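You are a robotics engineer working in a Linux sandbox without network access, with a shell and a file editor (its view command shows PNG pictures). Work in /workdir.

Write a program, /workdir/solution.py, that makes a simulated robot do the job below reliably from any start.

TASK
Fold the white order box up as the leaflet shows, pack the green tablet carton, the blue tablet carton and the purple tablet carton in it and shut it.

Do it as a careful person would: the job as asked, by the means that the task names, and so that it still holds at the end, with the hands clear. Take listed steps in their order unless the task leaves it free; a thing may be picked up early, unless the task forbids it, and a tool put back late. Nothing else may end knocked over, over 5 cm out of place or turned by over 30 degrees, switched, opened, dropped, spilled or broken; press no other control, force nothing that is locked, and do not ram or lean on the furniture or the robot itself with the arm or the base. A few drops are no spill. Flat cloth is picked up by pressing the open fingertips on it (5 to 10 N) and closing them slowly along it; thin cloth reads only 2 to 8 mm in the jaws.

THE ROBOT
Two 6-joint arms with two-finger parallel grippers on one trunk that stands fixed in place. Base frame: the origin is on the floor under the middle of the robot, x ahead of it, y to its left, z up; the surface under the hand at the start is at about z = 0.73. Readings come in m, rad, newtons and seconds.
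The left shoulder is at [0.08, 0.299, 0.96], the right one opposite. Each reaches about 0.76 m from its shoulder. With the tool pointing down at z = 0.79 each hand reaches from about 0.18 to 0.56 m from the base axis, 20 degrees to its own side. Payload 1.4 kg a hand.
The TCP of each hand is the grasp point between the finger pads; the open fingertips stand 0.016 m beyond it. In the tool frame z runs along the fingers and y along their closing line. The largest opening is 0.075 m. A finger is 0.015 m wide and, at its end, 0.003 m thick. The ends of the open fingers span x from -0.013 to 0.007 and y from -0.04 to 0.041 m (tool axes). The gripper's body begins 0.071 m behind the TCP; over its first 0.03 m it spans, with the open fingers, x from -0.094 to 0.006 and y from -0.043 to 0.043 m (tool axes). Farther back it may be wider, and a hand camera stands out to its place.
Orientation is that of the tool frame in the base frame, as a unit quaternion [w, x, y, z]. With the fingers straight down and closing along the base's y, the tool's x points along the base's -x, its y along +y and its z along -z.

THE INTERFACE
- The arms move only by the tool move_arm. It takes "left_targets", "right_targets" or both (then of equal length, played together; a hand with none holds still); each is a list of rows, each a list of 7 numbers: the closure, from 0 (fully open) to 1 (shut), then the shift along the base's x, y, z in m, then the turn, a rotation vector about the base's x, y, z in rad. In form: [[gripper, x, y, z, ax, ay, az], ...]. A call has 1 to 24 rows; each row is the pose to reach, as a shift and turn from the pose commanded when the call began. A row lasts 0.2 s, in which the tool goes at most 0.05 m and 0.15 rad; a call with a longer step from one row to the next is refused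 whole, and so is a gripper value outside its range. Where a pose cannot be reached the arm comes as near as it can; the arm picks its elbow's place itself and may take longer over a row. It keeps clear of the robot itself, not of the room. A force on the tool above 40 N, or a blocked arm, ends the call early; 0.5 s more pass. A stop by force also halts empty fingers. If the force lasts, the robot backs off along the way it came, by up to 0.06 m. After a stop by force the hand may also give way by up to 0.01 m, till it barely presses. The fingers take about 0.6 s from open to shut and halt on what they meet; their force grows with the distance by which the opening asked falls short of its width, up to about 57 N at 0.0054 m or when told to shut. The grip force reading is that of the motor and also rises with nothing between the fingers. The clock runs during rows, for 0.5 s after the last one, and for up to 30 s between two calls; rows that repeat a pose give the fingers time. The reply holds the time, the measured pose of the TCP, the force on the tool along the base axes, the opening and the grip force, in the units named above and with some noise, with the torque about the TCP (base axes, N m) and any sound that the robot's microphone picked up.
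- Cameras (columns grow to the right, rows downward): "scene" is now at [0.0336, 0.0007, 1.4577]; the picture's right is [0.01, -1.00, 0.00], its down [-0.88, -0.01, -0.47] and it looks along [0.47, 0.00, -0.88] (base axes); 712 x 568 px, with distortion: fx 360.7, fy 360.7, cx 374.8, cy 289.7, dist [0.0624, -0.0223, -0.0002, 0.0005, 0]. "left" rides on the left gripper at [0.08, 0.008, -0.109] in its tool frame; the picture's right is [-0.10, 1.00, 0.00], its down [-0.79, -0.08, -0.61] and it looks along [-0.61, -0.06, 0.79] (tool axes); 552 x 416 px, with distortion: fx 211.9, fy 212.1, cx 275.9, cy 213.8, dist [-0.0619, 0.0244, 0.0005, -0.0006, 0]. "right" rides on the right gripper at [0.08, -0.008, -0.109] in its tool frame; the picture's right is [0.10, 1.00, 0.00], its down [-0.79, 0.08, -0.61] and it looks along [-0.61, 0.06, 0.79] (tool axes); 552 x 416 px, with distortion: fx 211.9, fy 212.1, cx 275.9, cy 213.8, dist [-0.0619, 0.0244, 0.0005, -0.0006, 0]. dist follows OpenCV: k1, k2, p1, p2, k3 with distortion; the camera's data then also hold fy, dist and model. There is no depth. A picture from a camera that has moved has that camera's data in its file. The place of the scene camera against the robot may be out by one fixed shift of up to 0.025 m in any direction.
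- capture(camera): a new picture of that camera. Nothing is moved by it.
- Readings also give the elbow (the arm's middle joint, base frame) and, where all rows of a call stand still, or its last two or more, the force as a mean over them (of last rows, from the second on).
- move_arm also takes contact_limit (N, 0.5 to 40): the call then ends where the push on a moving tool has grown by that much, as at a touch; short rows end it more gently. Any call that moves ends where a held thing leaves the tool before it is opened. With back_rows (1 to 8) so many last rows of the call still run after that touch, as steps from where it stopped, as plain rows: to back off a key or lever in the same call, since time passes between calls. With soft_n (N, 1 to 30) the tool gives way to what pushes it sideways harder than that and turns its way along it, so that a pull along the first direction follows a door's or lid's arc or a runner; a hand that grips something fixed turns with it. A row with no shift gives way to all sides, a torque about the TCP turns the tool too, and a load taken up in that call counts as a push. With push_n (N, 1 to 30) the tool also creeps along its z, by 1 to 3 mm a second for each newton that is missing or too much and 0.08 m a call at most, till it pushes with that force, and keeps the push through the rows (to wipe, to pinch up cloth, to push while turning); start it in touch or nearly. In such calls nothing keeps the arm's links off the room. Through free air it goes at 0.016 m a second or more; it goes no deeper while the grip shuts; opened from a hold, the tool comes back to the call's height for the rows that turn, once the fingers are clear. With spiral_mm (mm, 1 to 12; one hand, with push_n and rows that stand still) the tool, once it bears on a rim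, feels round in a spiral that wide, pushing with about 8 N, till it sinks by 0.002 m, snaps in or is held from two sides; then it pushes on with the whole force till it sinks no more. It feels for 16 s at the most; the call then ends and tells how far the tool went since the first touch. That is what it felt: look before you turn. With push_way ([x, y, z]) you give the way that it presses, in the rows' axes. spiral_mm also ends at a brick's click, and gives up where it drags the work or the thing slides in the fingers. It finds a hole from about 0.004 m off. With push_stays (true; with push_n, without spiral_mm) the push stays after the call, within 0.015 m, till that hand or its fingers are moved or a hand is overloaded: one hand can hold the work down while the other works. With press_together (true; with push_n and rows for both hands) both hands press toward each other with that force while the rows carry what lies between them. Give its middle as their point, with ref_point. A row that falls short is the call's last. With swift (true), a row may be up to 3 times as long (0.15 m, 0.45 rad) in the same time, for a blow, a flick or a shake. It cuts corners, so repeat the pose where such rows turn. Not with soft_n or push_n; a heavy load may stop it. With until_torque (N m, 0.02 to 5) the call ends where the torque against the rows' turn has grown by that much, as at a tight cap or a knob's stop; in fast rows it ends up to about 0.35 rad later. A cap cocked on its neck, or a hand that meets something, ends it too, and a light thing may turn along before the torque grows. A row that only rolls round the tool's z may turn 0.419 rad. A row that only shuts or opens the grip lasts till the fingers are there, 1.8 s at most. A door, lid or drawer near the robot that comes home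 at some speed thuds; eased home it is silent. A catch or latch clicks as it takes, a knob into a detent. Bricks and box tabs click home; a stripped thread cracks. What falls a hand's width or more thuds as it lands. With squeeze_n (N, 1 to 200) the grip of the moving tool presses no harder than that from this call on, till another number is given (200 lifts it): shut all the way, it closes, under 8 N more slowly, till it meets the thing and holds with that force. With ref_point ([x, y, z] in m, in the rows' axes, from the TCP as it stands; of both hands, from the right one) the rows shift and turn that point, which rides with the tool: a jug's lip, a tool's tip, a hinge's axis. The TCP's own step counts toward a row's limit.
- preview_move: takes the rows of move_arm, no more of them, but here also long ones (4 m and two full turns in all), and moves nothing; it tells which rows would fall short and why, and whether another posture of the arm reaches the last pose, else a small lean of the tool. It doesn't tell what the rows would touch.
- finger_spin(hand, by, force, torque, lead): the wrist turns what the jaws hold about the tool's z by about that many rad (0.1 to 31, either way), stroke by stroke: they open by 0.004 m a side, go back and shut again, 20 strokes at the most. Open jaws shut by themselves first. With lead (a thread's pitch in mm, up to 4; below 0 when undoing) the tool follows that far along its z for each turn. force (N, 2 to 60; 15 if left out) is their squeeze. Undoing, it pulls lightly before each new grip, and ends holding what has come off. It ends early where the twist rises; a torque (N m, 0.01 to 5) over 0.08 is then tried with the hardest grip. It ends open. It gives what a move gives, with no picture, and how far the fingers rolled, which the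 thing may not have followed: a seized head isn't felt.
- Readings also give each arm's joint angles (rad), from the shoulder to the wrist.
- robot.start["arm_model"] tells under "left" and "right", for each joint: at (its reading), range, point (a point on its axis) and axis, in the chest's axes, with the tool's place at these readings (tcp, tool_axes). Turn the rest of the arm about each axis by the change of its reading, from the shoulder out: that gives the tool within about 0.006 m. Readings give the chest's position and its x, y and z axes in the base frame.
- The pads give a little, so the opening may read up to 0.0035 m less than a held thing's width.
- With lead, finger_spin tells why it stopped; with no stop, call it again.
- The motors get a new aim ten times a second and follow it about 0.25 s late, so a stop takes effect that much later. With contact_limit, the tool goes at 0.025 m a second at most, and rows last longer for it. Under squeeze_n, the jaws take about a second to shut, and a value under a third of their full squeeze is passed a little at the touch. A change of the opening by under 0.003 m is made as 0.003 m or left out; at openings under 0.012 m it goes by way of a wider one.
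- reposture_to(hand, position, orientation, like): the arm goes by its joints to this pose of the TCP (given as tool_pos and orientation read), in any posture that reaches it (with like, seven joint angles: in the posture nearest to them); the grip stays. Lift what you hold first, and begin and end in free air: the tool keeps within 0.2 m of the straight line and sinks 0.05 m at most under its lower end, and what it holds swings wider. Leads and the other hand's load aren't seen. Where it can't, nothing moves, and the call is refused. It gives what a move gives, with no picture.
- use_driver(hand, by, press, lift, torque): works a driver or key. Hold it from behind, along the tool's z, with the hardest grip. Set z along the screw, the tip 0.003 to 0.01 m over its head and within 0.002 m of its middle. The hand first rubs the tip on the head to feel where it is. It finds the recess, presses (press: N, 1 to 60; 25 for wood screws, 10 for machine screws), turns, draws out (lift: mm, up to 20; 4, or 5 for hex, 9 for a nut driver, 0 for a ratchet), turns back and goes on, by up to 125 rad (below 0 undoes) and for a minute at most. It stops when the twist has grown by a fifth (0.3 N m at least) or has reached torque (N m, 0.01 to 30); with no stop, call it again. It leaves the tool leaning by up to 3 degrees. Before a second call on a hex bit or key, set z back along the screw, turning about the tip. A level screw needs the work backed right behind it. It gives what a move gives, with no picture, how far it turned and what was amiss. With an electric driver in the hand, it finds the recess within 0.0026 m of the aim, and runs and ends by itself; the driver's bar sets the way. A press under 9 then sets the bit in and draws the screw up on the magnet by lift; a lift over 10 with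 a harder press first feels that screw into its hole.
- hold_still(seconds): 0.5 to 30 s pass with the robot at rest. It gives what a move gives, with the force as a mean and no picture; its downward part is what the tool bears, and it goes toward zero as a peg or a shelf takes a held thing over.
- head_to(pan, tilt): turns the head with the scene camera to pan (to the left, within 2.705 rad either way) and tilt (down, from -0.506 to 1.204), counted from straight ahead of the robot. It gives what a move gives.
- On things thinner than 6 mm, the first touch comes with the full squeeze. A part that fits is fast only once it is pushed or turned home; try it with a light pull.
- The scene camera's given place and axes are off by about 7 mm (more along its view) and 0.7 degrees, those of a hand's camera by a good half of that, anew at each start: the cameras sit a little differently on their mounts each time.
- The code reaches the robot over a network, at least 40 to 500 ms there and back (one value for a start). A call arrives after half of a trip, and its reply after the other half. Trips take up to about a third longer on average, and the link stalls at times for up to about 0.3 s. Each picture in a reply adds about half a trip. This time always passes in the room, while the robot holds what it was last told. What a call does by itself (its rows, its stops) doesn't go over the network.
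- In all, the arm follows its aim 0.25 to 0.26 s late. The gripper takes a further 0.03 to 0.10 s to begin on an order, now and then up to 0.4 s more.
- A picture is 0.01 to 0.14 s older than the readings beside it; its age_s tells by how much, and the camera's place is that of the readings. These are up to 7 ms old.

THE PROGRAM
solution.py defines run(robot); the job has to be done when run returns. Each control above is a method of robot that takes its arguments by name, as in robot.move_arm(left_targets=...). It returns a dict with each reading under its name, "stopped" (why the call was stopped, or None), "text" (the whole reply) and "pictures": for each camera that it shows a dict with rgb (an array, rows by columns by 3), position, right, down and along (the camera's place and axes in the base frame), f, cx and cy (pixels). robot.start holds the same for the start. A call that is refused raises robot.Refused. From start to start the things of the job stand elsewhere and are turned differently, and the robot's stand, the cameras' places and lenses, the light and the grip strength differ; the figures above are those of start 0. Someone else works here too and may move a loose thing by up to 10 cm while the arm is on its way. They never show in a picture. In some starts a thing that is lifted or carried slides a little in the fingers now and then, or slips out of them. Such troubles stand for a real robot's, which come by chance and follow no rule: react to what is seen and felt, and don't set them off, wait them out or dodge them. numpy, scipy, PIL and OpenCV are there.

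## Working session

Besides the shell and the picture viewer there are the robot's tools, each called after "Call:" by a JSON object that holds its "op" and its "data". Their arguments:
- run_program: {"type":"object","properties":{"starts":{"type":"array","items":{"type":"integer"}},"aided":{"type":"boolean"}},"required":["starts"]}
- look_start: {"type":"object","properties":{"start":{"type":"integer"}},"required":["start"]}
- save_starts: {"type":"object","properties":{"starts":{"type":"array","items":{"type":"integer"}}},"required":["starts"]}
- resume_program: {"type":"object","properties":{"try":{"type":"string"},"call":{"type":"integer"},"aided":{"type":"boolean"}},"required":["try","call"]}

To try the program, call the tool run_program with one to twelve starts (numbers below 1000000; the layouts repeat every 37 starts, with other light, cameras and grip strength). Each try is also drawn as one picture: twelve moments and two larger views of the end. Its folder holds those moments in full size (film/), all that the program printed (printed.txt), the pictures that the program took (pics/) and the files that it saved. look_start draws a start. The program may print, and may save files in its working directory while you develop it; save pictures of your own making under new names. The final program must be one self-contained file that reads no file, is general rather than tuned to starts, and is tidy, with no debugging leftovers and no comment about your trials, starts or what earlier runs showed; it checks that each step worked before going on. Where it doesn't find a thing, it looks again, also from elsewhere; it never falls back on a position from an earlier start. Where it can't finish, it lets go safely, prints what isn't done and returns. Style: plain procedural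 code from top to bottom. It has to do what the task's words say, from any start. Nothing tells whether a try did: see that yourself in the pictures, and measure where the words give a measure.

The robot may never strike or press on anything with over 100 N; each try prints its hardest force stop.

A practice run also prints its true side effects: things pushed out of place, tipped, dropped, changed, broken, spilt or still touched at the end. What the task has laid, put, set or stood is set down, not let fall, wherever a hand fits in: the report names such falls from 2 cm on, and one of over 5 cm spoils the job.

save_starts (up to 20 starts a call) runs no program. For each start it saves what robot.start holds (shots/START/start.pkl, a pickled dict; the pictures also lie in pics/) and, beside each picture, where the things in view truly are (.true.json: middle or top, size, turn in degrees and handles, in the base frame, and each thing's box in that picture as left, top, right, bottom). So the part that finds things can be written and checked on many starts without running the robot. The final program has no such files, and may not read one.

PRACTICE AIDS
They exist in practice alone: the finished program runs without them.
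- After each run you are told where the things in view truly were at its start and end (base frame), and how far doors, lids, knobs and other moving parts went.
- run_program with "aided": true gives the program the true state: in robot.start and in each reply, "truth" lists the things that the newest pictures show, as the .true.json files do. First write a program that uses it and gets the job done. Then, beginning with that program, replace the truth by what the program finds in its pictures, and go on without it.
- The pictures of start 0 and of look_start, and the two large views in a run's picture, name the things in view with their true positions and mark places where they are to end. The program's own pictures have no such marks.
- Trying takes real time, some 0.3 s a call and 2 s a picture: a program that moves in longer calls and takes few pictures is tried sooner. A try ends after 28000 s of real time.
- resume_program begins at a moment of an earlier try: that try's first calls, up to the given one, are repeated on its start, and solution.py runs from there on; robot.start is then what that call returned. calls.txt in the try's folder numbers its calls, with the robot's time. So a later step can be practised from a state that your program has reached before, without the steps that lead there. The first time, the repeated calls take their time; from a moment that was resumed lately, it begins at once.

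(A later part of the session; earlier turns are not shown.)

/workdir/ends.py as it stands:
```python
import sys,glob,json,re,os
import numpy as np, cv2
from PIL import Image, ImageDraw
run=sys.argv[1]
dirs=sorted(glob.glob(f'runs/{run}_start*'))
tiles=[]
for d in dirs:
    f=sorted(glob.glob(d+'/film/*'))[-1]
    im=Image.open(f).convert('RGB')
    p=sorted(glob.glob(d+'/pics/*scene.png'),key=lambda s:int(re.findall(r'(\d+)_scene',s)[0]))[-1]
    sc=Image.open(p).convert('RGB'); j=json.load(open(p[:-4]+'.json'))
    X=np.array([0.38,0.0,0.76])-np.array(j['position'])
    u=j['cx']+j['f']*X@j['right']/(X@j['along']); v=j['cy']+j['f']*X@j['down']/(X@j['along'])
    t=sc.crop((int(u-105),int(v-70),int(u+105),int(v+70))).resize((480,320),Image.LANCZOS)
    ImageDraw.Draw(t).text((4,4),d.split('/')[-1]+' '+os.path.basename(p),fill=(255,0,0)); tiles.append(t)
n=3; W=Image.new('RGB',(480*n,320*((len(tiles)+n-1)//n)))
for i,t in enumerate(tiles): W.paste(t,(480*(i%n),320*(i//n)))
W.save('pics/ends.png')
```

```bash
cd /workdir && echo "--- imports"; grep -n "^import\|^from\| import " solution.py; echo "--- file/truth use"; grep -n -i "open(\|pickle\|np\.load\|np\.save\|imwrite\|imread\|\.save(\|truth\|os\.\|#dev\|debug\|TODO\|sleep" solution.py; echo "--- trial talk"; grep -n -i "trial\|earlier run\|start [0-9]\|runs showed\|layout\|practice" solution.py; echo "--- prints"; grep -n "print(" solution.py; echo "--- head"; sed -n 1,30p solution.py; echo "--- tail"; tail -75 solution.py
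```

```text
--- imports
2:import re
3:from contextlib import suppress
4:from types import SimpleNamespace
6:import cv2
7:import numpy as np
8:from scipy import ndimage, sparse
9:from scipy.sparse.csgraph import dijkstra
10:from scipy.spatial.transform import Rotation
--- file/truth use
--- trial talk
--- prints
2178:        print('The box is folded, packed and shut.')
2184:        print(f'Not finished: {trouble}. The box is not shut and holds {len(S.packed)} of the 3 cartons.')
--- head
"""Fold the white order box, pack the three tablet cartons in it and shut it."""
import re
from contextlib import suppress
from types import SimpleNamespace

import cv2
import numpy as np
from scipy import ndimage, sparse
from scipy.sparse.csgraph import dijkstra
from scipy.spatial.transform import Rotation

S = SimpleNamespace()          # everything that the program knows at the moment
HANDS = ('left', 'right')
TABLE = 0.73
UP = np.array([0, 0, 1.0])


class Stuck(Exception):
    """The job can't go on; the text says what isn't done."""


class Halted(Exception):
    """A move ended before its last waypoint."""


class Moved(Exception):
    """A thing isn't where it was, so the plan has to be made anew."""


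def sind(a):
--- tail
        if not put_inside(hand, name, facings[hand], x, end):
            set_down(hand, place, facings[hand])
            find_box()
            return False
        look(picture(hand))
        place = see_carton(hand, name, place_inside(S.mean[BOX], x, end), S.aim[hand])
    if not lies_inside(place):
        S.cartons[name] = place
        return False
    S.packed.add(min(PLACES_INSIDE, key=lambda x: abs(x - in_box_frame(place)[0])))
    return True


def for_each_carton(step):
    for name in BANDS:
        keep_trying(lambda: step(name), 16, f"the {name} carton couldn't be moved")


# ---------------------------------------------------------------- the job

def wake(robot):
    S.robot, S.reply = robot, robot.start
    S.mean, S.cov = np.zeros(47), np.zeros((47, 47))
    S.done, S.tried, S.packed, S.cartons, S.drawn_with = set(), set(), set(), {}, {name: [] for name in BANDS}
    S.shapes, S.misses = dict.fromkeys(BANDS, FLAT), dict.fromkeys(HANDS, 0)
    S.clicks, S.tucks, S.sprung, S.confirmed = 0, 0, (0, 0), False
    S.room, S.footing = np.ones((2, 2, 2)), np.ones((2, 2))
    expect(slice(0, 3), [0.4, 0, 0], [0.3, 0.3, 180])
    expect(SCENE, 0, [0.012] * 3 + [0.009] * 3)
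    S.sent, S.aim, S.last_q, S.heading, S.lag, S.lag_cov, S.mount, S.mount_score, S.mount_looks = ({} for _ in range(9))
    for hand in HANDS:
        expect(slice(ARM[hand].start, ARM[hand].start + 6), 0, [0.007, 0.008, 0.012, 0.045, 0.03, 0.05])
        S.aim[hand], S.heading[hand] = waypoint(UP, DOWN, min(opening(hand), OPEN)), np.zeros(6)
        S.lag[hand], S.lag_cov[hand] = USUAL_LAG, np.eye(18) * 0.004 ** 2
        guess_command(hand, read_pose(hand), 1.5)
        S.mount_score[hand], S.mount_looks[hand] = np.zeros(len(MOUNT_SHIFTS)), 0


def get_bearings():
    """Find the box, the cartons and the free table, with all three cameras agreeing on where they are."""
    rest(*HANDS)
    S.reply = S.robot.head_to(pan=0, tilt=1.05)
    for calibrated in (False, True):
        view = look(picture('scene')) if calibrated else None
        view = view or find_box()
        places = {name: find_carton(view, name, np.array([0.45, 0, 0]), 0.5) for name in BANDS}
        S.cartons = {name: place for name, place in places.items() if place is not None}
        survey(view)
        for hand in HANDS * (not calibrated):
            points = np.array([on_box(S.mean[BOX], 0, y, 20) for y in (-30, 20, 70, 120)])
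            travel(hand, over_point(hand, points[drag_ease(hand, points).argmax()]))
            look(picture(hand))
            rest(hand)
    return True


def run(robot):
    wake(robot)
    try:
        keep_trying(get_bearings, 3, "the table couldn't be looked over")
        for_each_carton(park)
        work_through(flap_ways('right side', 'left side'), 'sides')
        work_through(ear_ways(), 'ears')
        work_through(flap_ways('wall top') + upright_ways(), 'hem and the sides')
        work_through(front_ways(), 'front wall')
        work_through(flap_ways(*WINGS, 'lid flap'), "lid's wings and flap")
        for_each_carton(pack)
        keep_trying(shut_box, 20, "the lid didn't stay shut")
        print('The box is folded, packed and shut.')
    except (Stuck, robot.Refused) as trouble:
        let_go_of_all()
        for hand in HANDS:
            with suppress(Halted):
                rest(hand)
        print(f'Not finished: {trouble}. The box is not shut and holds {len(S.packed)} of the 3 cartons.')
```

```bash
cd /workdir && python3 ends.py 104 && for d in runs/10[1-4]_start*; do cmp -s $d/solution.py solution.py && echo same || echo "DIFF $d"; done | sort | uniq -c; cat runs/10[1-4]_start*/printed.txt | sort | uniq -c; ls -d runs/10[1-4]_start* | sed 's/.*start//' | python3 -c "import sys; print(len({int(x)%37 for x in sys.stdin}), 'layouts')"
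```

```text
     40 same
     40 The box is folded, packed and shut.
37 layouts
```

View /workdir/pics/ends.png

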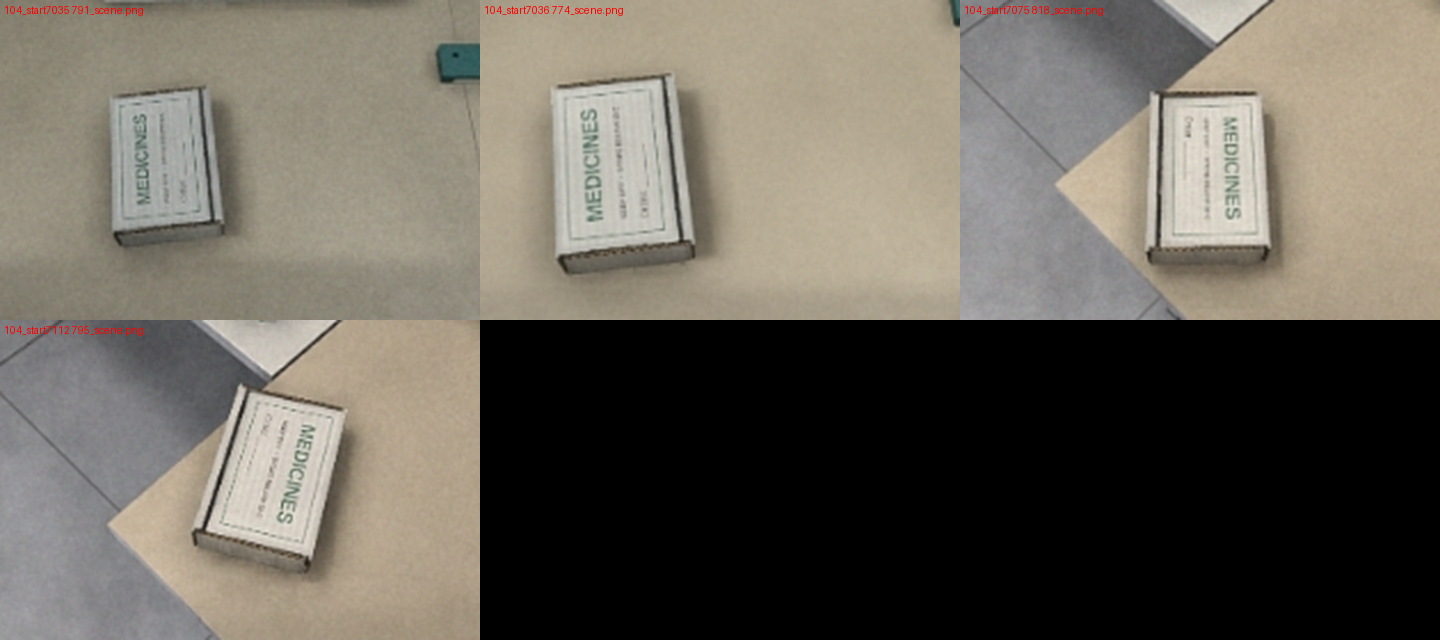

